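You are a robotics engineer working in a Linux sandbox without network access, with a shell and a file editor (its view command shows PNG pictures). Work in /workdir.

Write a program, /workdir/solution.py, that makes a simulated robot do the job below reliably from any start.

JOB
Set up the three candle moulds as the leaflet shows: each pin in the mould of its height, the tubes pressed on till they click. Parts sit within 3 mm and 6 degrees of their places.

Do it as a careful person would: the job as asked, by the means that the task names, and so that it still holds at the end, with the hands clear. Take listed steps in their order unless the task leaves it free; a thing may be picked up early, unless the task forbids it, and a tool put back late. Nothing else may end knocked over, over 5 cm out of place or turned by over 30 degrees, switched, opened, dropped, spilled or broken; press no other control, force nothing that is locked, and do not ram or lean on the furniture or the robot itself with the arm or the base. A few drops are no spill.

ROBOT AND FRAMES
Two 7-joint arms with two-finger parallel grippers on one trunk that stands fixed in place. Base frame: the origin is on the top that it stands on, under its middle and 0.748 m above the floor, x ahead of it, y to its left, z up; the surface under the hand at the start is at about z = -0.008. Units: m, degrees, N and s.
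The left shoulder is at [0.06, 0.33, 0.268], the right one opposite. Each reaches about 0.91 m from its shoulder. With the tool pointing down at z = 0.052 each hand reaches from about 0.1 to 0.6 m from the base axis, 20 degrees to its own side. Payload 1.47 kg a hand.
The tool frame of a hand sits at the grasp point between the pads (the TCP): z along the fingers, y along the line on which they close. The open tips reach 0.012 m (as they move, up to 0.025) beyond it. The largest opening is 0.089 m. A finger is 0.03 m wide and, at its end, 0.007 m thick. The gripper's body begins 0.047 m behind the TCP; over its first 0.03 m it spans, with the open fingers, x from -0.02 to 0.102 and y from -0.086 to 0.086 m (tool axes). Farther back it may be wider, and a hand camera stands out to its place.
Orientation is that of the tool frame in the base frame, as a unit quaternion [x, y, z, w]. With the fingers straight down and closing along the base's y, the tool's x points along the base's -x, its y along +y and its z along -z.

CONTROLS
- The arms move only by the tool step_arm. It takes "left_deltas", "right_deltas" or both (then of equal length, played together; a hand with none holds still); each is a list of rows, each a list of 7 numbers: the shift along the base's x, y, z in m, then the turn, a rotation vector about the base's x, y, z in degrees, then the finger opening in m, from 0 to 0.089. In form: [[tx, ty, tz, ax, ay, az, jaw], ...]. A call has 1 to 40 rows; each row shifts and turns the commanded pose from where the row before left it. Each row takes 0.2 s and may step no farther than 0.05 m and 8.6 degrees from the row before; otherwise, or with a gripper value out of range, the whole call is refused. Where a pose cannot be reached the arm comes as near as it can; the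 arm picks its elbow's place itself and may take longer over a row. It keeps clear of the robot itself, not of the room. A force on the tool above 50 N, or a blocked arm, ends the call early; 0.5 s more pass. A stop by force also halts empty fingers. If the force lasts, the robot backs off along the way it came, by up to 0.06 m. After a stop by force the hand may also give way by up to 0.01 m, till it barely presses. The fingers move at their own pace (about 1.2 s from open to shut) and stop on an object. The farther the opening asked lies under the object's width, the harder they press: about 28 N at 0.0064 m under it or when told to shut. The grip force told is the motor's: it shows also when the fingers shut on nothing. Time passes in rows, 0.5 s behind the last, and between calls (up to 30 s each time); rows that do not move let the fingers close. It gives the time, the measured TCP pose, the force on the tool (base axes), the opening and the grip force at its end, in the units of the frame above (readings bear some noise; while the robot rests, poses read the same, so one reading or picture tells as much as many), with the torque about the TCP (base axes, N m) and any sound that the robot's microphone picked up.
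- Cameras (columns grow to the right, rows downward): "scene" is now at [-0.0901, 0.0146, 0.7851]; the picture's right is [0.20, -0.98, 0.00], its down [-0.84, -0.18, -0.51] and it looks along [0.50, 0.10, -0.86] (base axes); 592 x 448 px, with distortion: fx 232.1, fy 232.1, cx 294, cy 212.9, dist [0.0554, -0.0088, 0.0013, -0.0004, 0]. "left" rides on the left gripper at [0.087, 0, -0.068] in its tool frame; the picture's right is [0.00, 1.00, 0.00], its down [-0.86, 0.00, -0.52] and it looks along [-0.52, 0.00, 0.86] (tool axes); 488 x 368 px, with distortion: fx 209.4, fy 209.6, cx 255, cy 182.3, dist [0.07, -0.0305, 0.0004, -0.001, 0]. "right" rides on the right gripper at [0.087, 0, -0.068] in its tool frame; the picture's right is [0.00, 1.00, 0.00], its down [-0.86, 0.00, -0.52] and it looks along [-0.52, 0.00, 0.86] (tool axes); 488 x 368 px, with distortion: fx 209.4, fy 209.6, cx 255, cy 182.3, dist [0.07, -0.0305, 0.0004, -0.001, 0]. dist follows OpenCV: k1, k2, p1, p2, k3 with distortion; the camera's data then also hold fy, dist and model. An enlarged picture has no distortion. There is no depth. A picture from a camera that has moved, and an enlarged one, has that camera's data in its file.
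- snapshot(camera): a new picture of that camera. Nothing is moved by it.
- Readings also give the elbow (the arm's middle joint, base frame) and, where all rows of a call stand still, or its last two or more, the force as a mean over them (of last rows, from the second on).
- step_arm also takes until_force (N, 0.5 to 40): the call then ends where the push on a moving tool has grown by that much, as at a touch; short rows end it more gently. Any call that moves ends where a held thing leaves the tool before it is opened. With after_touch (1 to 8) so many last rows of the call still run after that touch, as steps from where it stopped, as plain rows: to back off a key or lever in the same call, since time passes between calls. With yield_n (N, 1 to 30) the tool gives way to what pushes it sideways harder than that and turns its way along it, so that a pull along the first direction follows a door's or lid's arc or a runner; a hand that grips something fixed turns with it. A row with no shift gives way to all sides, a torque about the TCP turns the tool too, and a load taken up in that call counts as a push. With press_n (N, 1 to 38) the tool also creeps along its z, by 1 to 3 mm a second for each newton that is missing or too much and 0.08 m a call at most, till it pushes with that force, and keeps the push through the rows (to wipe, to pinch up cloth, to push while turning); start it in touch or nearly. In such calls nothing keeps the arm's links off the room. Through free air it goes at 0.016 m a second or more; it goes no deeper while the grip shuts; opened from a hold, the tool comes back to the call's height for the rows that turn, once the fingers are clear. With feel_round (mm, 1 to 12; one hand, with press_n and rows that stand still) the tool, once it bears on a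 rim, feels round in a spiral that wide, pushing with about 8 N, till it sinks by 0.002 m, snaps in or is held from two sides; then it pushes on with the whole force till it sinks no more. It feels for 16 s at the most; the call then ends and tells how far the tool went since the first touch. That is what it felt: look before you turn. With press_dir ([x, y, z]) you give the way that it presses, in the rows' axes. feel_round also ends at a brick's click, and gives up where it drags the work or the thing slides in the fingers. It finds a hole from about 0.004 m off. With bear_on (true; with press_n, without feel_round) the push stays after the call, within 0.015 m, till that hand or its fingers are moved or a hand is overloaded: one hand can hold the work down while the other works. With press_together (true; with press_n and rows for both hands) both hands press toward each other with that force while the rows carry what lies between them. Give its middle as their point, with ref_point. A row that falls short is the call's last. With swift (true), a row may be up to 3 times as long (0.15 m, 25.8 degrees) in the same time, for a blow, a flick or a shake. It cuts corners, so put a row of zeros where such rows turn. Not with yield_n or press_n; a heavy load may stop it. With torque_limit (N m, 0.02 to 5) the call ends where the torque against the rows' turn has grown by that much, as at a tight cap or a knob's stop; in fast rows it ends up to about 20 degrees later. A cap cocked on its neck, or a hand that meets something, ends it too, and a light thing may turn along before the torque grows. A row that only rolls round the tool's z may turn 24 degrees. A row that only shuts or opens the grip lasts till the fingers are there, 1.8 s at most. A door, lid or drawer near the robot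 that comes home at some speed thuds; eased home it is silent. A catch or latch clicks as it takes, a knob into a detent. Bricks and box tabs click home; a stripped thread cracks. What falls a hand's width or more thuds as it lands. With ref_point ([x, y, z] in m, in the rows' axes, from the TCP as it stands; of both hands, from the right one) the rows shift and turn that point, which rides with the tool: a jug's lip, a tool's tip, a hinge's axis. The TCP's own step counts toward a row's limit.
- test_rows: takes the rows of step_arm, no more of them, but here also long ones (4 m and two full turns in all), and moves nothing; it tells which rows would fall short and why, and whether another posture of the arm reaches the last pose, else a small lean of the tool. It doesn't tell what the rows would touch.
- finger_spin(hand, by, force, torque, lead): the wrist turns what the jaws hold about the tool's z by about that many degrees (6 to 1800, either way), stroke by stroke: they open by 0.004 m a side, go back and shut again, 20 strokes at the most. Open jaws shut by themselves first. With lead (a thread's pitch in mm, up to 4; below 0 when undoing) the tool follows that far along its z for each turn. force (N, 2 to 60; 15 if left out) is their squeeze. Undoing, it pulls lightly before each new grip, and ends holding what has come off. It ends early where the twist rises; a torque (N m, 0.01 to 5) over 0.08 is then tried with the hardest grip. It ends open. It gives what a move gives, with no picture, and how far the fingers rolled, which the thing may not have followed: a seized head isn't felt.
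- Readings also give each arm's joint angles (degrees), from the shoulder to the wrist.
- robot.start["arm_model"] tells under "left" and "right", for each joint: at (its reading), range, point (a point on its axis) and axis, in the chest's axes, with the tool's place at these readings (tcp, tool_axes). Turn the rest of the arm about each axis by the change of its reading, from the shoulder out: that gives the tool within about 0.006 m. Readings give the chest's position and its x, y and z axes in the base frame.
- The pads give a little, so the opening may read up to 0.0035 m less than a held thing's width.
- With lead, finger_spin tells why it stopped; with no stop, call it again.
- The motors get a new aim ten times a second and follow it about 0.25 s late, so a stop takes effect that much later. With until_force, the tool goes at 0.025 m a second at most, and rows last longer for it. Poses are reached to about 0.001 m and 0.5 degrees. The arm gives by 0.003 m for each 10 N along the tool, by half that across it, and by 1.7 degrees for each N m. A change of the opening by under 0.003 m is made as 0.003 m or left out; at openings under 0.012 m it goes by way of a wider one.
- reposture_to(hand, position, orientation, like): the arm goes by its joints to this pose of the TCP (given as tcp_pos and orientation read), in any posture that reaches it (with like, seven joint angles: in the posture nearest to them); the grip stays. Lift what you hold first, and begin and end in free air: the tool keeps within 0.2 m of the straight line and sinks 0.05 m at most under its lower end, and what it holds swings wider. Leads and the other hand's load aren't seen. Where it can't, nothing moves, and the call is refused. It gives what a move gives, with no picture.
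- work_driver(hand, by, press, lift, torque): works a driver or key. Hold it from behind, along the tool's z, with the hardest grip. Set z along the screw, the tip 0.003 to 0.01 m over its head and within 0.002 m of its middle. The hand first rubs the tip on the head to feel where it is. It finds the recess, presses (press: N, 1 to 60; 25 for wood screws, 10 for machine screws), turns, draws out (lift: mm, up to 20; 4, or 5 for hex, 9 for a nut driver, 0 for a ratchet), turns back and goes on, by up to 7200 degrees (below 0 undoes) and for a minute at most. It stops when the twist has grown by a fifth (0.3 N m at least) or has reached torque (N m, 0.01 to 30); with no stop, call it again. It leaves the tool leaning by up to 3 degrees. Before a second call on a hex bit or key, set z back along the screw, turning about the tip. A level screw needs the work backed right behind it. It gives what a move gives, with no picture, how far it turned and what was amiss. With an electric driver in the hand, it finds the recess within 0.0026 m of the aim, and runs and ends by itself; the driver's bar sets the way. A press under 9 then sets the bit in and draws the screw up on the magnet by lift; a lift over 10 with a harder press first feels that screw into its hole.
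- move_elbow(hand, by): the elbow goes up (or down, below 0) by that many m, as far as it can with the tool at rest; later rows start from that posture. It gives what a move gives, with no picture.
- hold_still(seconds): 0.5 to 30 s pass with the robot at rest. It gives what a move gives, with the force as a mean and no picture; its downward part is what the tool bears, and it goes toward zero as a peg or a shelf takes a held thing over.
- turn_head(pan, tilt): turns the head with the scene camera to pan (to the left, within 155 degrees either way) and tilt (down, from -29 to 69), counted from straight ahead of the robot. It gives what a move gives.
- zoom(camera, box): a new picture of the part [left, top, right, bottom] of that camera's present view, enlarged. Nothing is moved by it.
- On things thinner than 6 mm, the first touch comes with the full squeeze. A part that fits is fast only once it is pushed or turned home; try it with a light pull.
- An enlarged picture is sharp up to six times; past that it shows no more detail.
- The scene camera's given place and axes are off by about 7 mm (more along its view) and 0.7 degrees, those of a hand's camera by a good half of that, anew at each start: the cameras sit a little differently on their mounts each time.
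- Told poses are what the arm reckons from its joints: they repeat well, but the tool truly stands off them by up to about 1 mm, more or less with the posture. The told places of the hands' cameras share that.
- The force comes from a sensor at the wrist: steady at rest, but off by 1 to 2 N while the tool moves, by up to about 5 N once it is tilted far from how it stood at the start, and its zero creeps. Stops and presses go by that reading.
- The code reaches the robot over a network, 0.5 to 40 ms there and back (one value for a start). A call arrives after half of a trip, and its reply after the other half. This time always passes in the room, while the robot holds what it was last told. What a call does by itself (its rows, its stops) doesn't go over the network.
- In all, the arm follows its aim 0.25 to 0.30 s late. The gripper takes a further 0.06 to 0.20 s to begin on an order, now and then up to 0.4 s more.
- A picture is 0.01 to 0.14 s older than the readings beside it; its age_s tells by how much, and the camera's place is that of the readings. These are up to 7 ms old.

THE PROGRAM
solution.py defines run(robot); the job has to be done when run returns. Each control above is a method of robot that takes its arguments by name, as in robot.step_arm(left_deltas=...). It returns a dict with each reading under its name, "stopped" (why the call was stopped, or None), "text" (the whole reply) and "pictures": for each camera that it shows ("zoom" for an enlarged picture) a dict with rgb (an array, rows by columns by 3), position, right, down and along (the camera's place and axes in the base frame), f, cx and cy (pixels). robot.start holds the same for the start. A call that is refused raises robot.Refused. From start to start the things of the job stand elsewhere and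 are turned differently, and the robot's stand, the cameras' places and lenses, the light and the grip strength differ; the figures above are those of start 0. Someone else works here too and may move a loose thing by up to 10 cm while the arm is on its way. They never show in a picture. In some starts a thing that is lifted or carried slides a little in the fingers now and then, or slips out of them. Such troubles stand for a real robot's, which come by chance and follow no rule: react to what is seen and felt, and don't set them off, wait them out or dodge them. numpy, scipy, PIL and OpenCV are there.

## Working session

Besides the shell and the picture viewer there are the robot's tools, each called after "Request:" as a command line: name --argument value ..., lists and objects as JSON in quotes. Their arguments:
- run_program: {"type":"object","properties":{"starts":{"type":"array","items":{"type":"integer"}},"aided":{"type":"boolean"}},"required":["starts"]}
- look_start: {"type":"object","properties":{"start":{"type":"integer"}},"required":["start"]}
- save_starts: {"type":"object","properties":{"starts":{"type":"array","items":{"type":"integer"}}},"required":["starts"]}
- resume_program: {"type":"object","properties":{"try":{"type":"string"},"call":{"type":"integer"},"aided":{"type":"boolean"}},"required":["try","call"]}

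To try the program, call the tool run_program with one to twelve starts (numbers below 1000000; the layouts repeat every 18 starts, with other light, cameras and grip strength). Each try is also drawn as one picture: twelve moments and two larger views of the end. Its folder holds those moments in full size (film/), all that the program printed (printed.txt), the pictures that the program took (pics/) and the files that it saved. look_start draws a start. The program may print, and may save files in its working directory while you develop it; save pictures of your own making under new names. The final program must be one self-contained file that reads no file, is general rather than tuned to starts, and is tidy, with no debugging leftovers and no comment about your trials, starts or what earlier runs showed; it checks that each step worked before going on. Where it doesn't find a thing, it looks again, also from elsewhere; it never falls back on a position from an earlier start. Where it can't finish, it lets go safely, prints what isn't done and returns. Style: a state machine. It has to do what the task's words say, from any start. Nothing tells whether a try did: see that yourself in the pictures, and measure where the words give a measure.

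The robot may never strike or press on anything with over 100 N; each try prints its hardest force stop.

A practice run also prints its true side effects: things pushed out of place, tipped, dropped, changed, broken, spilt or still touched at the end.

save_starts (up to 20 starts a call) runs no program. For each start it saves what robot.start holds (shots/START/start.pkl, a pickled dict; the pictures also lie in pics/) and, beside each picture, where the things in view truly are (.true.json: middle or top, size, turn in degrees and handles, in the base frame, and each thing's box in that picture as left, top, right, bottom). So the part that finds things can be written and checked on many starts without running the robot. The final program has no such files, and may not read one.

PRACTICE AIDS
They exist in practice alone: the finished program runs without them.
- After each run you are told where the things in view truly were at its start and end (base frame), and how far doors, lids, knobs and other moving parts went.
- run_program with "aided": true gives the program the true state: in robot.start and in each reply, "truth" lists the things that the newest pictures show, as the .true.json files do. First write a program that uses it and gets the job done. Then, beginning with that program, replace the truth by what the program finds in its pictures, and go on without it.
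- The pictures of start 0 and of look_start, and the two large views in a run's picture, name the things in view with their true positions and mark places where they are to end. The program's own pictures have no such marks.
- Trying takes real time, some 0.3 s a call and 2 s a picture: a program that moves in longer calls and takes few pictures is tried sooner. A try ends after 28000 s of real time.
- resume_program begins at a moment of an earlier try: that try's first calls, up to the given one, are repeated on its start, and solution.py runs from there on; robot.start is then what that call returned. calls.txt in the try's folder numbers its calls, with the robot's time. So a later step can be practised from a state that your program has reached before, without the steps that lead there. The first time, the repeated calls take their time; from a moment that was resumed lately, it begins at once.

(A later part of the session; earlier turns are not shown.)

```bash
cd /workdir && cat src/c_vision.py
```

```text
# ------------------------------------------------------------------ gripper

FULL_OPENING = 0.089

# Low and high corners, in tool axes, of boxes round the gripper's body, its camera and the wrist.
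BODY_BOXES = np.array([[[-40, -65, -160], [40, 65, -60]], [[20, -50, -130], [115, 50, -47]],
                       [[-50, -50, -300], [50, 50, -150]]]) * MM


class Pose(NamedTuple):
    """The place and the axes of a tool."""

    tcp: np.ndarray
    axes: np.ndarray

    def shifted(self, shift):
        return Pose(self.tcp + shift, self.axes)

    def backed(self, distance):
        return self.shifted(-distance * self.axes[:, 2])

    def at_height(self, height):
        return self.shifted(UP * (height - self.tcp[2]))

    def no_lower(self, height):
        return self.at_height(max(height, self.tcp[2]))

    def rolled(self, degrees):
        return Pose(self.tcp, self.axes @ turn(UP, degrees))

    def to_world(self, thing):
        return thing.moved(self.tcp, self.axes, np.zeros(3))

    def to_tool(self, thing):
        return thing.moved(-self.tcp, self.axes.T, self.tcp)


def finger_reach(jaw):
    """How far the fingertips stand out beyond the TCP; their linkage swings on an arc."""
    return np.sqrt(0.055 ** 2 - (jaw / 2 - 0.009) ** 2) - 0.030


def finger_boxes(jaw):
    """Low and high corners, in tool axes, of boxes round the fingers."""
    boxes = np.array([[[-15, 0, -45], [15, 7, 0]], [[-15, 0, -45], [15, 14, -9]],
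                      [[-16, 0, -64], [16, 30, -42]], [[-18, 8, -100], [18, 56, -56]]]) * MM
    boxes += [0, jaw / 2, finger_reach(jaw)]
    return np.vstack([boxes, np.sort(boxes * [1, -1, 1], axis=1)])


def corners(box):
    return grid(*box.T)


# ------------------------------------------------------------------- seeing

DIRECTIONS = 12
TILE = 0.08
FIXED = 1e-4


def ramp(value, low, high):
    return np.clip((value - low) / (high - low), 0, 1)


def find_edges(rgb):
    """Sub-pixel places and normal angles of a picture's sharp edges."""
    image = rgb.astype(np.float32)
    level = cv2.GaussianBlur(image, (0, 0), 4) + 40
    image = cv2.GaussianBlur(image, (0, 0), 1.1)
    du, dv = (cv2.Sobel(image, -1, *order, scale=1 / 8) / level for order in ((1, 0), (0, 1)))
    straight, diagonal = (du * du - dv * dv).mean(2), (2 * du * dv).mean(2)
    normal, strength = np.arctan2(diagonal, straight) / 2, np.sqrt(np.hypot(straight, diagonal))
    rows, columns = np.indices(strength.shape, dtype=np.float32)
    cos, sin = np.cos(normal), np.sin(normal)
    far_back, back, ahead, far_ahead = (cv2.remap(strength, columns + t * cos, rows + t * sin, cv2.INTER_LINEAR)
                                        for t in (-3, -1, 1, 3))
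    grain = max(2.5 * np.percentile(strength, 35), 0.005)
    crest = (strength > back) & (strength >= ahead) & (strength - np.minimum(far_back, far_ahead) > grain)
    _, chain, stats, _ = cv2.connectedComponentsWithStats(crest.astype(np.uint8))
    crest &= stats[chain, cv2.CC_STAT_AREA] >= 6
    offset = 0.5 * (back - ahead)[crest] / (back + ahead - 2 * strength - 1e-9)[crest]
    return np.c_[columns[crest] + offset * cos[crest], rows[crest] + offset * sin[crest]], normal[crest]


def find_colours(rgb):
    """For each colour of the kit, how well each pixel goes with it (0 to 1)."""
    r, g, b = np.log(cv2.blur(rgb.astype(np.float32), (3, 3)) + 8).transpose(2, 0, 1)
    warm, blue = r - g, b - g
    red = ramp(warm + 0.3 * blue, 0.2, 0.4)
    yellow = ramp(-blue, 0.35, 0.55) * (1 - red)
    teal = ramp(-warm, 0.13, 0.28)
    grey = (1 - red) * (1 - teal) * ramp(blue, -0.65, -0.4)
    brown = ramp(warm - 0.5 * blue, -0.1, 0.25) * (1 - red) * ramp(blue, -0.85, -0.65)
    return np.array([red, yellow, teal, grey, brown, np.ones_like(red)])


def edge_keys(pixels, normals):
    """Coordinates in which edges are near each other if both their places and their ways are."""
    return np.c_[pixels, 8 * np.cos(2 * normals), 8 * np.sin(2 * normals)]


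class View:
    """An enlarged picture of a hand's camera, with its edges and colours."""

    def __init__(self, picture, mount_error, pose, jaw):
        self.rgb = np.asarray(picture["rgb"])
        self.focal, self.centre = picture["f"], np.array([picture["cx"], picture["cy"]])
        self.told_eye = np.array(picture["position"])
        self.told_axes = Rotation.from_matrix(np.c_[picture["right"], picture["down"], picture["along"]]).as_matrix()
        self.correct(mount_error)
        self.free = np.zeros(self.rgb.shape[:2], np.uint8)
        self.free[3:-3, 3:-3] = 1
        for box in finger_boxes(jaw) + [[-0.7 * MM], [0.7 * MM]]:
            pixels = self.project(pose.tcp + corners(box) @ pose.axes.T)[0]
            cv2.fillConvexPoly(self.free, cv2.convexHull(pixels.round().astype(np.int32)), 0)
        self.edges, self.normals = find_edges(self.rgb)
        self.tree = cKDTree(edge_keys(self.edges, self.normals))
        self.colours = find_colours(self.rgb)

    def correct(self, mount_error):
        """Allows for the camera's shift and turn on its mount, given in its own axes."""
        self.eye = self.told_eye + self.told_axes @ mount_error[:3]
        self.axes = self.told_axes @ cv2.Rodrigues(mount_error[3:])[0]

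    def distances(self):
        """For each direction, the pixels from every point to the next edge that runs that way."""
        maps = []
        rows, columns = self.cells(self.edges)
        for index in range(DIRECTIONS):
            near = np.abs(wrap(np.degrees(self.normals) - 180 * index / DIRECTIONS, 180)) < 18
            blank = np.ones_like(self.free)
            blank[rows[near], columns[near]] = 0
            maps.append(cv2.distanceTransform(blank, cv2.DIST_L2, 3))
        return np.array(maps)

    def project(self, points):
        """The pixels of points, and the size of a pixel at their distance."""
        local = (points - self.eye) @ self.axes
        pixel = np.maximum(local[..., 2], 0.01) / self.focal
        return local[..., :2] / pixel[..., None] + self.centre, pixel

    def cells(self, pixels):
        height, width = self.free.shape
        whole = (pixels + 0.5).astype(int)
        return np.clip(whole[..., 1], 0, height - 1), np.clip(whole[..., 0], 0, width - 1)

    def shows(self, points):
        return self.free[self.cells(self.project(points)[0])] > 0

    def unhidden(self, points, others):
        clear = np.ones(len(points), bool)
        for other in others:
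            clear &= ~other.hides(points, self.eye)
        return clear

    def trace(self, points, tangents):
        """Pixels, normal angles and pixel sizes of points on edges."""
        pixels, size = self.project(points)
        way = self.project(points + 0.1 * MM * tangents)[0] - pixels
        return pixels, np.arctan2(way[:, 0], -way[:, 1]), size

    def match(self, points, tangents, tolerance):
        """Pairs points on edges with the picture's edges.

        Gives how well each one is met (0 to 1), how far its edge lies off across
        its way (m), and the direction in space that this is measured along.
        """
        pixels, normals, size = self.trace(points, tangents)
        distance, index = self.tree.query(edge_keys(pixels, normals))
        across = np.c_[np.cos(normals), np.sin(normals)]
        offset = ((np.vstack([self.edges, self.centre])[index] - pixels) * across).sum(1) * size
        slope = np.c_[across, -((pixels - self.centre) * across).sum(1) / self.focal] @ self.axes.T
        return np.exp(-(np.maximum(distance - 0.7, 0) / np.maximum(tolerance / size, 1.3)) ** 2), offset, slope

    def visible_outline(self, thing, others):
        points, tangents = thing.outline(self.eye)
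        seen = self.shows(points) & self.unhidden(points, others)
        return points[seen], tangents[seen]

    def scan(self, thing, shifts, tolerance, others):
        """Sums and counts of edge and colour agreement for the thing at each of the shifts."""
        origin, size = self.project(thing.middle)
        offsets = (self.project(thing.middle + shifts)[0] - origin)[:, None]
        points, tangents = thing.outline(self.eye)
        chosen = np.flatnonzero(self.unhidden(points, others))[::1 + len(points) // 90]
        pixels, normals, _ = self.trace(points[chosen], tangents[chosen])
        ways = np.round(normals / np.pi * DIRECTIONS).astype(int) % DIRECTIONS
        edge_cells = self.cells(pixels + offsets)
        spots = thing.to_world(thing.shape.paint)
        clear = self.unhidden(spots, others)
        paint_cells = self.cells(self.project(spots[clear])[0] + offsets)
        edges = np.maximum(1 - (self.distances[(ways, *edge_cells)] / max(tolerance / size, 2)) ** 2, 0)
        paint = self.colours[(thing.shape.colours[clear], *paint_cells)]
        edge_free, paint_free = self.free[edge_cells], self.free[paint_cells]
        return np.array([(edges * edge_free).sum(1), edge_free.sum(1), (paint * paint_free).sum(1), paint_free.sum(1)])


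def rating(edges, edge_count, paint, paint_count):
    """How well a thing is seen (0 to 1), from sums and counts of edge and colour agreement."""
    return edges / (edge_count + 8) * ramp((paint + 1) / (paint_count + 1), 0.15, 0.7)


def rate(thing, views, others=()):
    totals = np.zeros(4)
    for view in views:
        met = view.match(*view.visible_outline(thing, others), 0.7 * MM)[0]
        paint = thing.to_world(thing.shape.paint)
        seen = view.shows(paint) & view.unhidden(paint, others)
        painted = view.colours[(thing.shape.colours, *view.cells(view.project(paint)[0]))][seen]
        totals += met.sum(), len(met), painted.sum(), len(painted)
    return float(rating(*totals))


def freedom(shift, tilt, scale=FIXED, axes=np.eye(3)):
    """How firmly a fit holds to its first guess: spreads in mm and degrees along the axes, and of the scale."""
    firmness = np.eye(7) / scale ** 2
    firmness[:3, :3] = axes / np.square(np.multiply(shift, MM)) @ axes.T
    firmness[3:6, 3:6] = axes / np.square(np.radians(tilt)) @ axes.T
    return firmness


def fit(thing, views, firmness, reach, others=(), pivot=None, mount_error=None):
    """The thing, moved till its outline lies on the edges that are within reach.

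    With a mount error, that is fitted as well, in place.
    """
    prior = np.diag(np.repeat([0, 1 / 0.005 ** 2, 1 / 0.01 ** 2], [7, 3, 3]))
    prior[:7, :7] = firmness
    count = 7 if mount_error is None else 13
    pivot = thing.middle if pivot is None else pivot
    change = np.zeros(13)
    for tolerance in np.geomspace(reach, 0.5 * MM, 7 if mount_error is None else 24):
        normal, pull = prior.copy(), -prior @ change
        for view in views:
            points, tangents = view.visible_outline(thing, others)
            met, offset, slope = view.match(points, tangents, tolerance)
            weight = met / ((0.5 * MM) ** 2 + view.project(points)[1] ** 2 + tolerance ** 2)
            lever = points - pivot
            effect = np.c_[slope, np.cross(lever, slope), (lever * slope).sum(1),
                           -slope @ view.axes, np.cross(slope, points - view.eye) @ view.axes]
            normal += effect.T @ (effect * weight[:, None])
            pull += effect.T @ (offset * weight)
        step = np.linalg.solve(normal[:count, :count], pull[:count])
        change[:count] += step
        thing = thing.moved(step[:3] + step[6] * (thing.foot - pivot), cv2.Rodrigues(step[3:6])[0], pivot)
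        thing.scale *= 1 + step[6]
        pivot = pivot + step[:3]
        if mount_error is not None:
            mount_error += step[7:]
            for view in views:
                view.correct(mount_error)
    thing.score = rate(thing, views, others)
    return thing


def end_contrast(pin, views, others, top=True):
    """How plainly the pin's sides show just short of one end and not beyond it (-1 to 1)."""
    shares = []
    for start in (-13, 2):
        beyond = (start + np.arange(11)) * MM
        axis_points = pin.top + np.outer(beyond, pin.axis) if top else pin.foot - np.outer(beyond, pin.axis)
        met, weight = 0.0, 2.0
        for view in views:
            sideways = np.cross(unit(view.eye - axis_points[5]), pin.axis)
            points = np.vstack([axis_points + side * pin.radius * unit(sideways) for side in (1, -1)])
            points = points[view.shows(points) & view.unhidden(points, others)]
            met += sideways @ sideways * view.match(points, pin.axis, 0.7 * MM)[0].sum()
            weight += sideways @ sideways * len(points)
        shares.append(met / weight)
    return shares[0] - shares[1]


def centred(pin, views, others):
    """A lying pin, slid along itself to where both ends show best and scored by the worse one; an upright one by its top."""
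    slides, ends = (steps(-18 * MM, 18 * MM, 2 * MM), (False, True)) if pin.lies else ([0], [True])
    slid = [pin.moved(pin.axis * by) for by in slides]
    contrasts = np.array([[end_contrast(other, views, others, top) for top in ends] for other in slid])
    best = contrasts.sum(1).argmax()
    slid[best].score = min(*contrasts[best], pin.score)
    return slid[best]


def promise(guess, shifts, views, tolerance, others):
    """How well the guess roughly goes with the views at each of the shifts."""
    return rating(*sum(view.scan(guess, shifts, tolerance, others) for view in views))


def search(guesses, shifts, views, spacing, firmness, others=(), tries=4):
    """Fits of the most promising of the guesses at the shifts, best first."""
    leads, hiding = [], others if np.abs(shifts).max() < TILE / 2 else ()
    for guess in guesses:
        scores = promise(guess, shifts, views, 1.1 * spacing, hiding)
        if guess.kind == "pin":  # Other straight edges run on beyond a pin's ends.
            for way in (-1, 1):
                scores -= 0.4 * promise(guess.moved(way * guess.height * guess.axis), shifts, views, 1.1 * spacing, ())
        leads.append((scores.max(), guess.moved(shifts[scores.argmax()])))
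    tried = []
    for _, lead in sorted(leads, key=lambda pair: -pair[0]):
        ends = lead.hull[::7]
        if all(np.abs(ends - other.hull[::7]).max() > 1.5 * spacing for other in tried):
            tried.append(lead)
        if len(tried) == tries * (4 if lead.kind == "pin" else 1):
            break
    fits = [fit(lead, views, firmness, spacing, others) for lead in tried]
    fits = [centred(thing, views, others) if thing.kind == "pin" else thing for thing in fits]
    return sorted(fits, key=lambda thing: -thing.score)


def level_shifts(reach, spacing):
    return grid(steps(-reach, reach, spacing), steps(-reach, reach, spacing), [0])


# --------------------------------------------------------------- searching

RESTING = freedom((20, 20, 4), (6, 6, 30))
UPRIGHT = freedom((20, 20, 2), (FIXED, FIXED, 30))

# The ways in which each kind may lie on a level top, as (heading, lean).
REST_POSES = {
    "plug": [(0, 0), (0, 180)] + [(yaw, 114) for yaw in range(0, 360, 24)],
    "pin": [(0, 0)] + [(yaw, 90) for yaw in range(0, 180, 6)],
    "tube": [(0, 0)] + [(yaw, 90) for yaw in range(0, 180, 10)],
    "cap": [(yaw, lean) for yaw in range(0, 180, 20) for lean in (0, 90, 180)],
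    "stand": [(0, 0)],
    "ring": [(0, 0)],
}


def laid_down(kind, size, scale, spot, axes):
    """A part with its middle over the spot and its lowest point level with it."""
    thing = Thing(kind, size, np.zeros(3), axes, scale)
    return thing.moved(spot - flat(thing.middle) - UP * thing.hull[:, 2].min())


def sweep(kind, size, scale, spots, views, others=(), tries=8):
    """Fits of a part that lies in the tile round any of the spots, best first."""
    poses = [laid_down(kind, size, scale, 0, attitude(*pose)) for pose in REST_POSES[kind]]
    guesses = [pose.moved(spot) for spot in spots for pose in poses]
    firmness = RESTING if kind in KINDS else UPRIGHT
    return search(guesses, level_shifts(TILE / 2, 4 * MM), views, 4 * MM, firmness, others, tries)


def tumble(part, views, others):
    """The best fits of a part near its place: with its top up, on its side, and with its top down. A pin only lies."""
    shifts = grid(steps(-16, 16, 4), steps(-16, 16, 4), steps(-16, 24, 4)) * MM
    families = [[(yaw, lean) for lean in leans for yaw in steps(0, 360, 18 / max(np.sin(np.radians(lean)), 0.05))[1:]]
                for leans in ((0, 18, 36), (54, 72, 90, 108, 126), (144, 162, 180))]
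    if part.kind == "pin":
        spread, tilt = (25, 20) if part.lies else (90, 40)
        families = [grid(heading(part.axis) + steps(-spread, spread, 5), 90 + steps(-tilt, tilt, 10))]
    for family in families:
        guesses = [part.moved(0, attitude(yaw, lean) @ part.axes.T) for yaw, lean in family]
        yield search(guesses, shifts, views, 4 * MM, freedom((9, 9, 9), (15, 15, 15)), others, tries=3)[0]


def tiles(centre, reach):
    return centre + level_shifts(reach - TILE / 2, TILE)


def find_plate(views, centre, scale=None):
    """The plate that best joins two rings of different colours, or None."""
    rings = [ring for size in range(3) for ring in sweep("ring", size, scale or 1.0, tiles(centre, 0.32), views, tries=4)]
    firmness = freedom((20, 20, 1), (FIXED, FIXED, 5), FIXED if scale else 0.05)
    plates = []
    for first, second in itertools.combinations(rings, 2):
        pitch = flat(second.foot - first.foot) / max(second.size - first.size, FIXED)
        measured = np.linalg.norm(pitch) / (RING_PITCH * MM)
        if 0.82 < measured < 1.18:
            middle = flat(first.foot + pitch * (1 - first.size)) + UP * centre[2]
            guess = Thing("plate", 0, middle, attitude(heading(pitch)), scale or measured)
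            plates.append(fit(guess, views, firmness, 5 * MM))
    return max((plate for plate in plates if plate.score > 0.3), key=lambda plate: plate.score, default=None)


def standing_pin(size, foot, scale, views, others):
    """A pin of one length, fitted to one that stands loosely on this foot and scored by how its top end shows."""
    upright, pivot = Thing("pin", size, foot, np.eye(3), scale), foot + UP * 7 * MM
    guesses = [upright.moved(0, turn(lean, length(lean)), pivot) for lean in level_shifts(7.5, 1.5) if length(lean) < 8]
    guesses.sort(key=lambda guess: -promise(guess, np.zeros((1, 3)), views, 1.6 * MM, others))
    firmness = freedom((0.5, 0.5, FIXED), (4, 4, FIXED))
    pin = max((fit(guess, views, firmness, 1.5 * MM, others, pivot) for guess in guesses[:3]), key=lambda pin: pin.score)
    pin.score = end_contrast(pin, views, others) * ramp(pin.score, 0.15, 0.3)
    return pin
```

```bash
cd /workdir && cat src/d_arm.py
```

```text
# --------------------------------------------------------------------- arms

class Trouble(Exception):
    """A step has not worked out."""


class OutOfReach(Trouble):
    """The arm cannot take a pose."""


USUAL = np.radians([0, 0, 0, 120, 0, 57, 0])
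TURNED_OVER = np.radians([46, -20, -35, 160, 155, -40, 0])  # Reaches close to the arm's own column.
PARKED = np.radians([-135, 8, 103, 100, -8, 105, -90])  # Turns the shoulder's housing away from the work.

# The joint angles, high over the table, by which an arm changes from the first posture to the second.
WRIST_TURN = np.radians([[55, -22, 0, 135, *wrist] for wrist in ((0, 62, 80), (0, 0, 80), (165, 0, -85), (165, -62, -85))])


def is_turned_over(joints):
    return joints[4] > np.radians(80) and joints[5] < np.radians(10)


class Arm:
    """The kinematics of one arm."""

    def __init__(self, start, side):
        model, chest = start["arm_model"][side], np.array(start["chest position"])
        self.home = np.radians(model["at"])
        self.limits = np.radians(np.add(model["range"], np.outer([6, 6, 6, 3, 6, 6, 12], [1, -1]))).T
        self.points = model["point"] + chest
        self.directions = [unit(axis) for axis in model["axis"]]
        self.tool = Pose(model["tcp"] + chest, np.transpose(model["tool_axes"]))
        self.shoulder = self.points[0]

    def azimuth(self, point):
        return heading(point - self.shoulder)

    def distance(self, point):
        return length(flat(point - self.shoulder))

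    def forward(self, joints):
        """The tool's pose, and how it shifts and turns with each joint."""
        rotation, shift, points, directions = np.eye(3), np.zeros(3), [], []
        for direction, point, change in zip(self.directions, self.points, joints - self.home):
            points.append(rotation @ point + shift)
            directions.append(rotation @ direction)
            own = cv2.Rodrigues(direction * change)[0]
            rotation, shift = rotation @ own, shift + rotation @ (point - own @ point)
        pose = Pose(rotation @ self.tool.tcp + shift, rotation @ self.tool.axes)
        return pose, np.c_[np.cross(directions, pose.tcp - points), directions].T

    def settle(self, pose, joints, limits):
        """Joint angles within the limits that reach the pose in the same posture as the given ones, or None."""
        wanted, weights = joints, np.repeat([1, 0.3], 3)
        kept = np.array([0, 0, not is_turned_over(joints), 0, 1, 0, 0])
        for count in range(60):
            reached, rates = self.forward(joints)
            rates = rates * weights[:, None]
            error = np.r_[pose.tcp - reached.tcp, rotation_vector(pose.axes @ reached.axes.T)] * weights
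            damping = 1e-3 if count < 15 else 1e-5
            step = np.linalg.solve(rates.T @ rates + damping * np.diag(kept + 1),
                                   rates.T @ error + damping * kept * (wanted - joints))
            joints = np.clip(joints + step / max(np.abs(step).max() / 0.4, 1), *limits)
            if count > 15 and np.abs(step).max() < 1e-3:
                break
        return joints if length(error) < MM else None

    def solve(self, pose, posture):
        """Joint angles that reach the pose in one of the postures, or None."""
        sense = self.directions[0][2]
        joints = posture.copy()
        joints[0] += sense * np.radians(self.azimuth(pose.backed(0.25).tcp))
        twist = self.forward(joints)[0].axes.T @ pose.axes
        joints[6] = sense * np.arctan2(twist[1, 0] - twist[0, 1], twist[0, 0] + twist[1, 1])
        return self.settle(pose, joints, self.limits)

    def lifted(self, joints, height):
        """The joint angles with the tool no lower than the height, or None. A joint at its limit gets some play."""
        play = np.radians(4)
        limits = np.minimum(self.limits[0], joints - play), np.maximum(self.limits[1], joints + play)
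        return self.settle(self.forward(joints)[0].no_lower(height), joints, limits)

    def posture_for(self, *poses):
        """The posture in which all the poses are reached, or None. The wrist is turned over only where it has to be."""
        def serves(posture, roll=0):
            return all(self.solve(pose.rolled(roll), posture) is not None for pose in poses)

        if serves(USUAL):
            return USUAL
        close = self.distance(poses[0].tcp) < 0.25 and not serves(USUAL, 180)
        return TURNED_OVER if close and serves(TURNED_OVER) else None

    def reaches(self, *poses):
        return self.posture_for(*poses) is not None


class Hand:
    """One arm's gripper and camera."""

    def __init__(self, robot, side):
        self.robot, self.side = robot, side
        self.outward = 1 if side == "left" else -1
        self.arm = Arm(robot.start, side)
        self.jaw, self.parked = FULL_OPENING, False
        self.held, self.held_width = None, 0.0
        self.clicks, self.failed_poses = 0, []
        self.height_error = 0.0
        self.read(robot.start)
        self.lens = robot.start["pictures"][side]
        self.eye = (self.lens["position"] - self.pose.tcp) @ self.pose.axes
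        self.eye_axes = self.pose.axes.T @ np.c_[self.lens["right"], self.lens["down"], self.lens["along"]]
        self.mount_error = np.zeros(6)

    def read(self, reply):
        names = "tcp_pos", "orientation", "joint angles", "wrist_force", "moment"
        tcp, orientation, joints, force, moment = (np.array(reply[f"{self.side}_{name}"], float) for name in names)
        self.pose = Pose(tcp - UP * self.height_error, Rotation.from_quat(orientation).as_matrix())
        self.joints, self.wrench = np.radians(joints), np.array([force, moment])
        self.width, self.squeeze = reply[f"{self.side}_grip_width"], reply[f"{self.side}_gripper_force"]
        self.stopped = reply["stopped"] or ""
        self.listen(reply)

    def listen(self, reply):
        self.clicks += any(sound in str(reply.get("heard")) for sound in ("snap", "click"))

    @property
    def load(self):
        """The held part, in the base frame."""
        return self.pose.to_world(self.held)

    def boxes(self, jaw=None):
        """Boxes, in tool axes, round the gripper and what it holds."""
        load = [[self.held.hull.min(0), self.held.hull.max(0)]] if self.held else np.zeros((0, 2, 3))
        return np.vstack([finger_boxes(self.width if jaw is None else jaw), BODY_BOXES, load])

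    def look(self, point, span):
        """An enlarged picture that takes in about the span round the point."""
        lens = self.lens
        ray = ((point - self.pose.tcp) @ self.pose.axes - self.eye) @ self.eye_axes
        height, width = lens["rgb"].shape[:2]
        last = np.array([width - 1, height - 1])
        half = np.clip(span / ray[2] * lens["f"] / height, 1 / 6, 0.9) * last / 2
        middle = np.clip(lens["f"] * ray[:2] / ray[2] + [lens["cx"], lens["cy"]], half, last - half)
        reply = self.robot.zoom(camera=self.side, box=np.r_[middle - half, middle + half].round(1).tolist())
        self.listen(reply)
        picture = reply["pictures"]["zoom"]
        picture = dict(picture, position=picture["position"] - UP * self.height_error)
        return View(picture, self.mount_error, self.pose, self.width)

    def viewpoint(self, point, yaw):
        """A pose whose camera looks down on the point from high up on the side given by yaw."""
        axes = pointing_down(yaw, -12)
        return Pose(point + 0.42 * attitude(yaw, 28)[:, 2] - axes @ self.eye, axes)

    def play(self, rows, **options):
        rows = [[*map(float, row), float(self.jaw)] for row in rows]
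        try:
            reply = self.robot.step_arm(**{f"{self.side}_deltas": rows}, **options)
        except self.robot.Refused as refusal:
            raise Trouble(f"a move of the {self.side} hand was refused") from refusal
        self.read(reply)
        if any("out of reach" in name for name in reply):
            self.failed_poses.append(self.pose)
            raise OutOfReach(f"the {self.side} arm fell short")

    def rows_through(self, poses, pace):
        rows = []
        for first, second in zip([self.pose, *poses], poses):
            shift, rotation = second.tcp - first.tcp, turn_between(first.axes, second.axes)
            count = int(max(length(shift) / pace, length(rotation) / 8)) + 1
            rows += [np.r_[shift, rotation] / count] * count
        return rows if len(rows) <= 40 else self.rows_through(poses, 1.3 * pace)

    def move(self, *poses, pace=0.03):
        """Goes through the poses in straight lines."""
        self.play(self.rows_through(poses, pace))
        interrupted = self.stopped
        self.check_hold()
        if "left the tool" in interrupted:
            self.play(self.rows_through(poses[-1:], pace))
            interrupted = self.stopped
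        if interrupted:
            raise Trouble(f"the {self.side} hand met something")

    def feel(self, *poses, pace=0.003):
        """Goes through the poses slowly, and tells whether it has stopped at a touch."""
        self.play(self.rows_through(poses, pace), until_force=4.0)
        touched = "force" in self.stopped
        self.check_hold()
        return touched

    def swing_to(self, pose, joints):
        """Goes to the pose by the joints."""
        try:
            self.read(self.robot.reposture_to(hand=self.side, position=pose.tcp.tolist(), like=np.degrees(joints).tolist(),
                                              orientation=Rotation.from_matrix(pose.axes).as_quat().tolist()))
        except self.robot.Refused as refusal:
            raise OutOfReach(f"a swing of the {self.side} arm was refused") from refusal
        self.check_hold()
        if length(self.pose.tcp - pose.tcp) > 0.01:
            raise Trouble(f"the {self.side} hand stopped on its way")

    def creep(self, unloaded, next_step, twist=False):
        """From a touch, makes small steps by the load that is felt, then takes the load off.

        next_step gets the force and the torque, and gives a shift in mm or None at the end.
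        With twist, the held part is turned to and fro after each step.
        """
        start, ordered = self.pose.tcp, np.zeros(3)
        turns = np.outer([6, 6, -6, -6, -6, -6, 6, 6, 0] if twist else [0], [0, 0, 0, 0, 0, 1])
        pivot = dict(ref_point=(self.load.foot - start).tolist()) if twist else {}
        for _ in range(24):
            shift = next_step(*(self.wrench - unloaded))
            if shift is None:
                break
            self.play([np.r_[shift * MM, 0, 0, 0], *turns], **pivot)
            ordered = self.pose.tcp - start if self.stopped else ordered + shift * MM
        self.play(self.rows_through([self.pose.shifted(self.pose.tcp - start - ordered)], 0.01))
        self.check_hold()

    def push(self, unloaded, limit, height, twist=False):
        """Pushes down, giving way sideways, till the force or the TCP's height is reached or something clicks."""
        clicks = self.clicks

        def next_step(force, _):
            if force[2] > limit or self.clicks > clicks or self.pose.tcp[2] < height:
                return None
            return np.clip(0.3 * flat(force), -2, 2) - UP * np.clip(0.7 * (limit - force[2]) + 1, 1.5, 3)

        self.creep(unloaded, next_step, twist)

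    def edge_in(self, unloaded, height):
        """Slides a part that has caught on a rim off it, under a light load, till the TCP is at the height.

        The torque shows where it bears. A plug has to go away from there, a tube or a cap towards it.
        A cap is also turned to and fro, as it may bind on its tube.
        """
        def next_step(force, torque):
            if self.pose.tcp[2] < height or length(flat(self.pose.tcp - start)) > 4 * MM:
                return None
            torque = torque - np.cross(self.load.foot - self.pose.tcp, force)
            bearing = np.cross(UP, torque) / max(force[2], 3) / self.held.radius * ramp(force[2], 0.5, 2)
            sideways = (-0.7 if self.held.kind == "plug" else 0.7) * bearing + 0.15 * flat(force)
            return np.clip(sideways, -1, 1) - UP * np.clip((3.5 - force[2]) / 2.5, -1, 1.4)

        start = self.pose.tcp
        self.creep(unloaded, next_step, twist=self.held.kind == "cap")

    def set_jaw(self, jaw):
        if abs(jaw - self.jaw) > 0.5 * MM:
            self.jaw = min(jaw, FULL_OPENING)
            self.play([np.zeros(6)])

    def take(self, part, width):
        """Closes the fingers on a part that is this wide between them; plugs are soft and get a light grip."""
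        self.set_jaw(width - 8 * MM if part.kind == "plug" else 0.0)
        if not max(width - 4.5 * MM, width / 2) < self.width < width + 2.5 * MM:
            return False
        part = self.pose.to_tool(part)
        part = part.facing([1 if part.middle[0] > 0.015 else -1, 0, -1])
        self.held = part.moved([0, -part.middle[1], 0], swing(part.axis, part.axis * [1, 0, 1]))
        self.held_width = self.width
        return True

    def release(self):
        self.held = None
        self.set_jaw(self.width + 16 * MM)

    def rest(self):
        """Lets the hand settle, and checks that it still holds its part."""
        self.read(self.robot.hold_still(seconds=0.5))
        self.check_hold()

    def check_hold(self):
        if self.held and (self.squeeze < 3 or "left the tool" in self.stopped):
            self.read(self.robot.hold_still(seconds=1.5))
        if self.held and self.width < self.held_width - 2.5 * MM:
            raise Dropped(self)


class Dropped(Trouble):
    """A part is no longer between the fingers."""

    def __init__(self, hand):
        super().__init__(f"the {hand.held} slipped out of the {hand.side} hand")
        self.part, hand.held = hand.load, None
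```

```bash
cd /workdir && cat src/e_bench.py
```

```text
# -------------------------------------------------------------------- bench

SEEN, PLAINLY_SEEN = 0.25, 0.4
REGION = 0.2
LEAFLET_HEIGHT, LEAFLET_SLOPE = 0.28, 0.7
SIDE_ROOM = 0.165
TRAY_RIM = 11.5 * MM
CLEARANCE = 16 * MM


def gaps(boxes, pose, points):
    """The least distance from the points to each of a tool's boxes; below zero inside."""
    local = (points - pose.tcp) @ pose.axes
    beyond = np.maximum(boxes[:, None, 0] - local, local - boxes[:, None, 1])
    return (np.linalg.norm(np.maximum(beyond, 0), axis=2) + np.minimum(beyond.max(2), 0)).min(1)


def lowest(boxes, pose):
    """The height of the lowest corner of a tool's boxes."""
    return pose.tcp[2] + (boxes * pose.axes[2]).min(1).sum(1).min()


def apart(first, second):
    """The level distance between the middles of two things."""
    return length(flat(first.middle - second.middle))


def righted(part, table):
    """The part, no lower than the table, and made plumb if it nearly is."""
    part = part.facing(UP)
    plumb = UP * np.sign(part.axis[2])
    if angle(part.axis, plumb) < 6:
        return part.moved(0, swing(part.axis, plumb), part.foot if part.kind == "pin" else None)
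    return part.moved(UP * max(table + min(part.radius, part.height / 2) - part.middle[2], 0))


class Bench:
    """What is known of the things on the table."""

    def __init__(self, arms):
        self.plate, self.stands, self.parts, self.mounted = None, [], {}, set()
        self.table, self.rims = 0.0, np.zeros((0, 3))
        self.back, self.sides = 0.35, np.array([-0.45, 0.45])  # Beyond these the room is not known to be free.
        self.columns = [(flat(arm.shoulder), 0.072) for arm in arms] + [([0.03, 0, 0], 0.05)]

    def things(self, but=None):
        parts = [part for part in self.parts.values() if not but or part.key != but.key]
        return parts + [stand for stand in self.stands if stand is not but]

    def loose(self):
        return [part for key, part in self.parts.items() if key not in self.mounted]

    def obstacles(self, inset=0.0):
        """Points on the things, and on the room round the robot's columns less an inset."""
        columns = [circle(radius - inset, z, 24) + foot for foot, radius in self.columns for z in steps(0, 0.32, 0.025)]
        return np.vstack([*columns, self.rims, *(thing.hull for thing in filter(None, [self.plate, *self.things()]))])

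    def is_over_table(self, thing):
        """Whether a thing is over the free part of the table, in front of the robot and off its feet."""
        x, y, _ = thing.middle
        sunk = (9 if thing.kind == "pin" else 4) * MM  # A pin's height is hard to tell.
        return (thing.hull[:, 2].min() > self.table - sunk and x > 0.05 and self.sides[0] < y < self.sides[1]
                and all(length(flat(thing.middle - foot)) > radius + 0.03 for foot, radius in self.columns))

    def off_plate(self, points):
        """How far each of the points lies outside the plate's border."""
        return (np.abs(self.plate.to_own(points)[:, :2]) - np.multiply(PLATE_HALF, MM)).max(1)

    def place(self, kind, size):
        """A part where the leaflet shows it."""
        height = {"ring": 0, "plug": 0, "pin": 7, "tube": 7, "cap": TUBE_LENGTH[size] - 1}[kind] * MM
        plate = self.plate
        return Thing(kind, size, plate.to_world(plate.shape.seats[size] + UP * height), plate.axes, plate.scale)

    def base(self, kind, size):
        """What a part goes on."""
        return self.place("ring", size) if kind == "plug" else self.parts["tube" if kind == "cap" else "plug", size]

    def sits(self, part, slack=1.0):
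        """Whether a part is as the leaflet shows it. A pin leans in its plug till the cap is on."""
        place, part = self.place(*part.key), part.facing(UP)
        spin = wrap(heading(part.axes[:, 0]) - heading(place.axes[:, 0]), 180) if part.kind == "cap" else 0
        return (length(flat(part.foot - place.foot)) < 6 * MM and abs(part.middle[2] - place.middle[2]) < 2.5 * MM * slack
                and angle(part.axis, UP) < (9 if part.kind == "pin" else 4 * slack) and abs(spin) < 4)

    def holders(self):
        """The things that a pin may stand in."""
        return [thing for thing in self.things() if thing.kind in ("stand", "plug") and thing.axis[2] > 0.9]

    def holder(self, part):
        if part.kind == "pin" and not part.lies:
            return next((holder for holder in self.holders() if apart(holder, part) < 0.01), None)
        return None

    def free_holders(self):
        taken = [self.holder(part) for part in self.parts.values()]
        return [holder for holder in self.holders() if holder not in taken]

    def free_stands(self):
        return [holder for holder in self.free_holders() if holder.kind == "stand"]

    def update(self, old, new):
        """Notes where a thing has been seen; a pin that stands in it goes with it."""
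        for key, part in self.parts.items():
            if part is old:
                self.parts[key] = new
            elif part.kind == "pin" and old.kind in ("stand", "plug") and apart(part, old) < 0.01:
                self.parts[key] = part.moved(flat(new.middle - part.foot))
        self.stands = [new if stand is old else stand for stand in self.stands]

    def move_plate(self, plate):
        """Notes where the plate has been seen; what is mounted on it goes with it."""
        for key in self.mounted:
            self.parts[key] = self.parts[key].moved(plate.foot - self.plate.foot, plate.axes @ self.plate.axes.T,
                                                    self.plate.foot)
        self.plate = plate
        self.table = plate.foot[2] - PLATE_THICKNESS * MM * plate.scale

    def sight(self, thing, views, reach=12 * MM, hiding=()):
        """The thing as the views show it near its last place, or None. It takes two views to tell its height."""
        spins = range(-20, 21, 10) if thing.lies else range(-80, 81, 20) if thing.kind == "cap" else [0]
        guesses = [thing.moved(0, turn(UP if thing.lies else thing.axis, spin)) for spin in spins]
        spacing = min(reach, 3 * MM)
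        shift = 9 if reach > spacing else reach / MM
        tilt = FIXED if thing.kind not in KINDS else 3 if thing.lies or len(views) > 1 else 0.5
        firmness = freedom((shift, shift, 3 if len(views) > 1 else 0.3), (tilt, tilt, 20))
        best = search(guesses, level_shifts(reach, spacing), views, spacing, firmness, [*self.things(thing), *hiding], 2)[0]
        return best if best.score > SEEN else None

    def study(self, part, views):
        """The part as the views show it, however it lies and whatever it rests on; or None."""
        def evidence(thing):
            edges = sum(len(view.visible_outline(thing, others)[0]) for view in views)
            return edges * (thing.score - SEEN) * (1.25 if thing is near else 1)

        holder = self.holder(part)
        if holder:
            return self.pin_in(holder, views) or self.pin_across(holder, part, views)
        near, others = self.sight(part, views), self.things(part)
        fits = [near, *(self.sight(guess, views, 3 * MM) for guess in tumble(part, views, others))]
        return max((thing for thing in fits if thing and self.is_over_table(thing)), key=evidence, default=None)

    def follow(self, part, views, reach):
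        """Looks for a loose part near its last place, and tells whether it is there."""
        anchor = self.holder(part) or part
        seen = self.sight(anchor, views, reach)
        if seen:
            self.update(anchor, seen)
        return seen is not None

    def pin_in(self, holder, views, least=SEEN):
        """The pin that is seen to stand in a holder, or None.

        A pin mirrors what is round it and may seem to end early, so of two lengths that show plainly the longer counts.
        """
        floor = holder.to_world(UP * (7 * MM if holder.kind == "plug" else 0))
        others = [thing for thing in self.things() if self.holder(thing) is not holder]
        pins = [standing_pin(size, floor, holder.scale, views, others) for size in range(3)]
        best = max(pins, key=lambda pin: (min(pin.score, 1.3 * SEEN), pin.size))
        return best if best.score > least else None

    def pin_across(self, holder, pin, views):
        """The pin as it is seen to lie across a holder or to lean on it, or None."""
        fallen = next(tumble(pin.moved(holder.top - pin.middle), views, self.things(pin)))
        return fallen if fallen.score > PLAINLY_SEEN and self.is_over_table(fallen) else None

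    def is_threaded(self, cap, views):
        """Whether a cap is on its mould, with the tip of the pin seen to stand out of its hub."""
        place = self.place(*cap.key)
        pin = self.place("pin", cap.size).moved(flat(cap.foot - place.foot))
        return apart(cap, place) < 6 * MM and cap.axis[2] > 0.9 and end_contrast(pin, views, [cap]) > SEEN / 2

    def note_stands(self, centre, views):
        """Notes where the pins' stands are in the region round the centre."""
        free = self.free_stands()
        self.stands = [stand for stand in self.stands if stand not in free or length(flat(stand.foot - centre)) > REGION]
        spots = flat(centre) + UP * (self.table + 3 * MM) + level_shifts(REGION - TILE / 2, TILE / 2)
        for stand in sweep("stand", 0, self.plate.scale, spots, views, tries=12):
            if stand.score > 0.85 * SEEN and all(apart(stand, other) > 0.02 for other in self.stands):
                self.stands.append(stand)

    def note_rims(self, part, views):
        """Notes the edges beside a part that all the views show at the height of a tray's rim."""
        spots = flat(part.middle) + UP * (self.table + TRAY_RIM) + level_shifts(part.height / 2 + 0.04, 2 * MM)
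        spots = spots[np.minimum(cKDTree(flat(part.hull)).query(flat(spots))[0], self.off_plate(spots)) > 4 * MM]
        met = [[view.match(spots, way, 1.5 * MM)[0] * view.shows(spots) for view in views] for way in circle(1, 0, 24)[:12]]
        spots = spots[np.min(met, 1).max(0) > 0.5]
        self.rims = spots[(np.linalg.norm(spots - spots[:, None], axis=2) < 4.5 * MM).sum(1) > 5]

    def candidates(self, keys, centre, views, heights):
        """What looks like these parts in the region round the centre, at these heights over the table; best first."""
        spots = [spot for z in heights for spot in tiles(flat(centre) + UP * (self.table + z), REGION)]
        found = []
        if any(kind == "pin" for kind, _ in keys):
            self.note_stands(centre, views)
            found += filter(None, (self.pin_in(holder, views, SEEN / 2) for holder in self.free_holders()))
        for key in keys:
            if key[0] != "pin" or len(keys) == 1:
                found += [part for part in sweep(*key, self.plate.scale, spots, views, self.things()) if part.score > SEEN]
        found = [part for part in found if part.key in keys and self.is_over_table(part)]
        return sorted(found, key=lambda part: -part.score)

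    def is_edge(self, pin):
        """Whether what looks like a pin is in mid-air, or runs along the plate's border or the side of a tube."""
        aslant, outside = abs(wrap(heading(pin.axis) - heading(self.plate.axes[:, 0]), 90)), self.off_plate(pin.hull)
        return (outside.min() > 0 and pin.hull[:, 2].min() > self.table + 0.022
                or pin.lies and aslant < 5 and np.median(np.abs(outside)) < 5 * MM
                or any(apart(pin, tube) < 1.4 * tube.radius and abs(pin.axis @ tube.axis) > 0.98
                       for tube in self.things() if tube.kind == "tube"))

    def is_new(self, part, refuted=()):
        """Whether a candidate is not just a known thing that looks much the same."""
        alike = ("plug", "cap") if part.kind in ("plug", "cap") else (part.kind,)
        if "plug" in alike and apart(part, self.place("ring", part.size)) < 0.01:
            return False
        if part.kind == "pin" and self.is_edge(part):
            return False
        return all(apart(part, other) > max(0.6 * (part.radius + other.radius), 0.01)
                   for other in [*self.parts.values(), *refuted] if other.kind in alike)

    def take_in(self, things):
        """Notes that there is room round these things."""
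        x, y, _ = np.transpose([thing.middle for thing in things])
        self.back = max(self.back, x.max() + 0.02)
        self.sides = np.array([min(self.sides[0], y.min() - SIDE_ROOM), max(self.sides[1], y.max() + SIDE_ROOM)])

    def room(self, boxes, pose):
        """How far the boxes keep from what stands behind the work, such as the leaflet, and from what stands beside it."""
        x, y, z = (pose.tcp + np.vstack([corners(box) for box in boxes]) @ pose.axes.T - UP * self.table).T
        behind, beside = self.back + LEAFLET_SLOPE * z - x, np.minimum(y - self.sides[0], self.sides[1] - y)
        return np.maximum([behind, beside], z - LEAFLET_HEIGHT).min(1)

    def standoff(self, point):
        """The point, moved off the surroundings and the robot's columns till a hand has room to look from there."""
        x, y, z = point
        point = np.array([min(x, self.back + LEAFLET_SLOPE * (z - self.table) - 0.045),
                          np.clip(y, *(self.sides + [0.11, -0.11])), z])
        for foot, radius in self.columns:
            away = flat(point - foot)
            point = point + unit(away) * max(radius + 0.13 - length(away), 0)
        return point

    def is_clear(self, boxes, poses):
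        """Whether the boxes pass well clear of everything in all the poses."""
        obstacles = self.obstacles(CLEARANCE)
        return all(lowest(boxes, pose) > self.table + 0.035 and self.room(boxes, pose).min() > 0
                   and gaps(boxes, pose, obstacles).min() > CLEARANCE for pose in poses)

    def awkwardness(self, hand, pose, jaw, obstacles):
        """A cost that grows near things, near poses that have failed, and with the twist of the wrist."""
        boxes = np.vstack([finger_boxes(jaw), BODY_BOXES])
        behind, beside = self.room(boxes, pose)
        if beside < 0:
            return np.inf
        crowding = np.exp(-np.maximum(gaps(boxes, pose, obstacles), -0.02) / (5 * MM))
        twist = abs(wrap(heading(pose.axes[:, 0]) - hand.arm.azimuth(pose.tcp)))
        return (crowding[:-len(BODY_BOXES)].sum() + 4 * crowding[-len(BODY_BOXES):].sum()
                + ramp(self.table - lowest(boxes, pose), -0.01, 0.02) * 3
                + 0.5 * np.exp(-behind / 0.015)
                + sum(3 * np.exp(-difference(pose, bad.at_height(pose.tcp[2])) / 25) for bad in hand.failed_poses)
                + (twist / 600) ** 2 + ramp(twist, 155, 168))


# ------------------------------------------------------------------- grasps

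class Grasp(NamedTuple):
    pose: Pose
    width: float
    opening: float


def end_grasp(part, axes, spare=16 * MM):
    """The grasp with these tool axes on the end of the part that faces the tool."""
    by_top = axes[:, 2] @ part.axis < 0
    width = 2 * part.scale * part.shape.solids[1, 1] if part.kind == "plug" and by_top else 2 * part.radius
    depth = 20 * MM if part.kind in ("pin", "tube") else 10.5 * MM * part.scale
    tips = part.top - part.axis * depth if by_top else part.foot + part.axis * depth
    return Grasp(Pose(tips, axes).backed(finger_reach(width)), width, width + spare)


def side_grasp(part, inset, roll, table, spare):
    """The grasp from above on a lying part, near its foot, which leaves its top to the other hand.

    With no roll the camera is beyond the foot.
    """
    width, point = 2 * part.radius, part.foot + part.axis * inset
    over_rim = point[2] - table - TRAY_RIM
    tips = point - UP * (5.5 * MM if part.kind == "pin" else np.clip(over_rim - 1.5 * MM, 4 * MM, 8 * MM))
    return Grasp(Pose(tips, pointing_down(heading(-part.axis) + roll)).backed(finger_reach(width)), width, width + spare)


def grasps(part, table):
    """The ways of taking a part from above."""
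    part = righted(part, table)
    spares = np.array([16, 11, 6] if part.kind != "pin" else [18, 9] if part.lies else [20]) * MM
    if not part.lies:
        upward = part.axis * np.sign(part.axis[2])
        lean = swing(UP, upward if angle(UP, upward) > 10 else UP)
        return [end_grasp(part, lean @ pointing_down(yaw), spare) for yaw in range(0, 360, 15) for spare in spares]
    ends = part, part.facing(-part.axis)
    insets = steps(max(part.height - 42 * MM, 5 * MM), (-6 if part.kind == "pin" else 5) * MM, 12 * MM)
    places = [(inset, 0) for inset in insets] + [(inset, 180) for inset in insets[-2:] if part.kind == "pin"]
    return [side_grasp(end, *place, table, spare) for end in ends for place in places for spare in spares]


def difference(first, second):
    """How far two poses are apart, in mm and degrees taken together."""
    return length(first.tcp - second.tcp) / MM + length(turn_between(first.axes, second.axes))


def descents(poses, rise):
    """For each pose, the way straight down to it."""
    return [(pose.shifted(UP * rise), pose) for pose in poses]


def placing(held, place, axes):
    """The pose, turned as little as may be from the axes, that brings a held part to the place."""
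    axes = swing(axes @ held.axis, place.axis) @ axes
    if held.kind == "cap":
        axes = turn(UP, wrap(heading(place.axes[:, 0]) - heading(axes @ held.axes[:, 0]), 180)) @ axes
    return Pose(place.foot - axes @ held.foot, axes)


def sight_load(hand, view):
    """Corrects, from a view, how the part sits between the hand's fingers. A pin is too thin for that."""
    load, (tcp, axes) = hand.load, hand.pose
    if load.kind == "pin":
        return
    pads = tcp + axes[:, 2] * 0.014
    firmness = freedom((2, 0.5, 1.5), (15, 3, 1) if hand.held.lies else (1, 3, 15), axes=axes)
    near = fit(load, [view], firmness, 2.5 * MM, pivot=pads)
    guesses = [load.moved(0, turn(axes[:, 1], tilt), pads) for tilt in range(-24, 25, 8)]
    shifts = grid(steps(-12, 12, 3), [0], steps(-6, 15, 3)) * MM @ axes.T
    slid = search(guesses, shifts, [view], 3 * MM, freedom((9, 0.5, 9), (1, 9, 15), axes=axes), tries=2)[0]
    best = slid if slid.score > 1.2 * near.score else near
    if best.score > SEEN:
        hand.held = hand.pose.to_tool(best)
```

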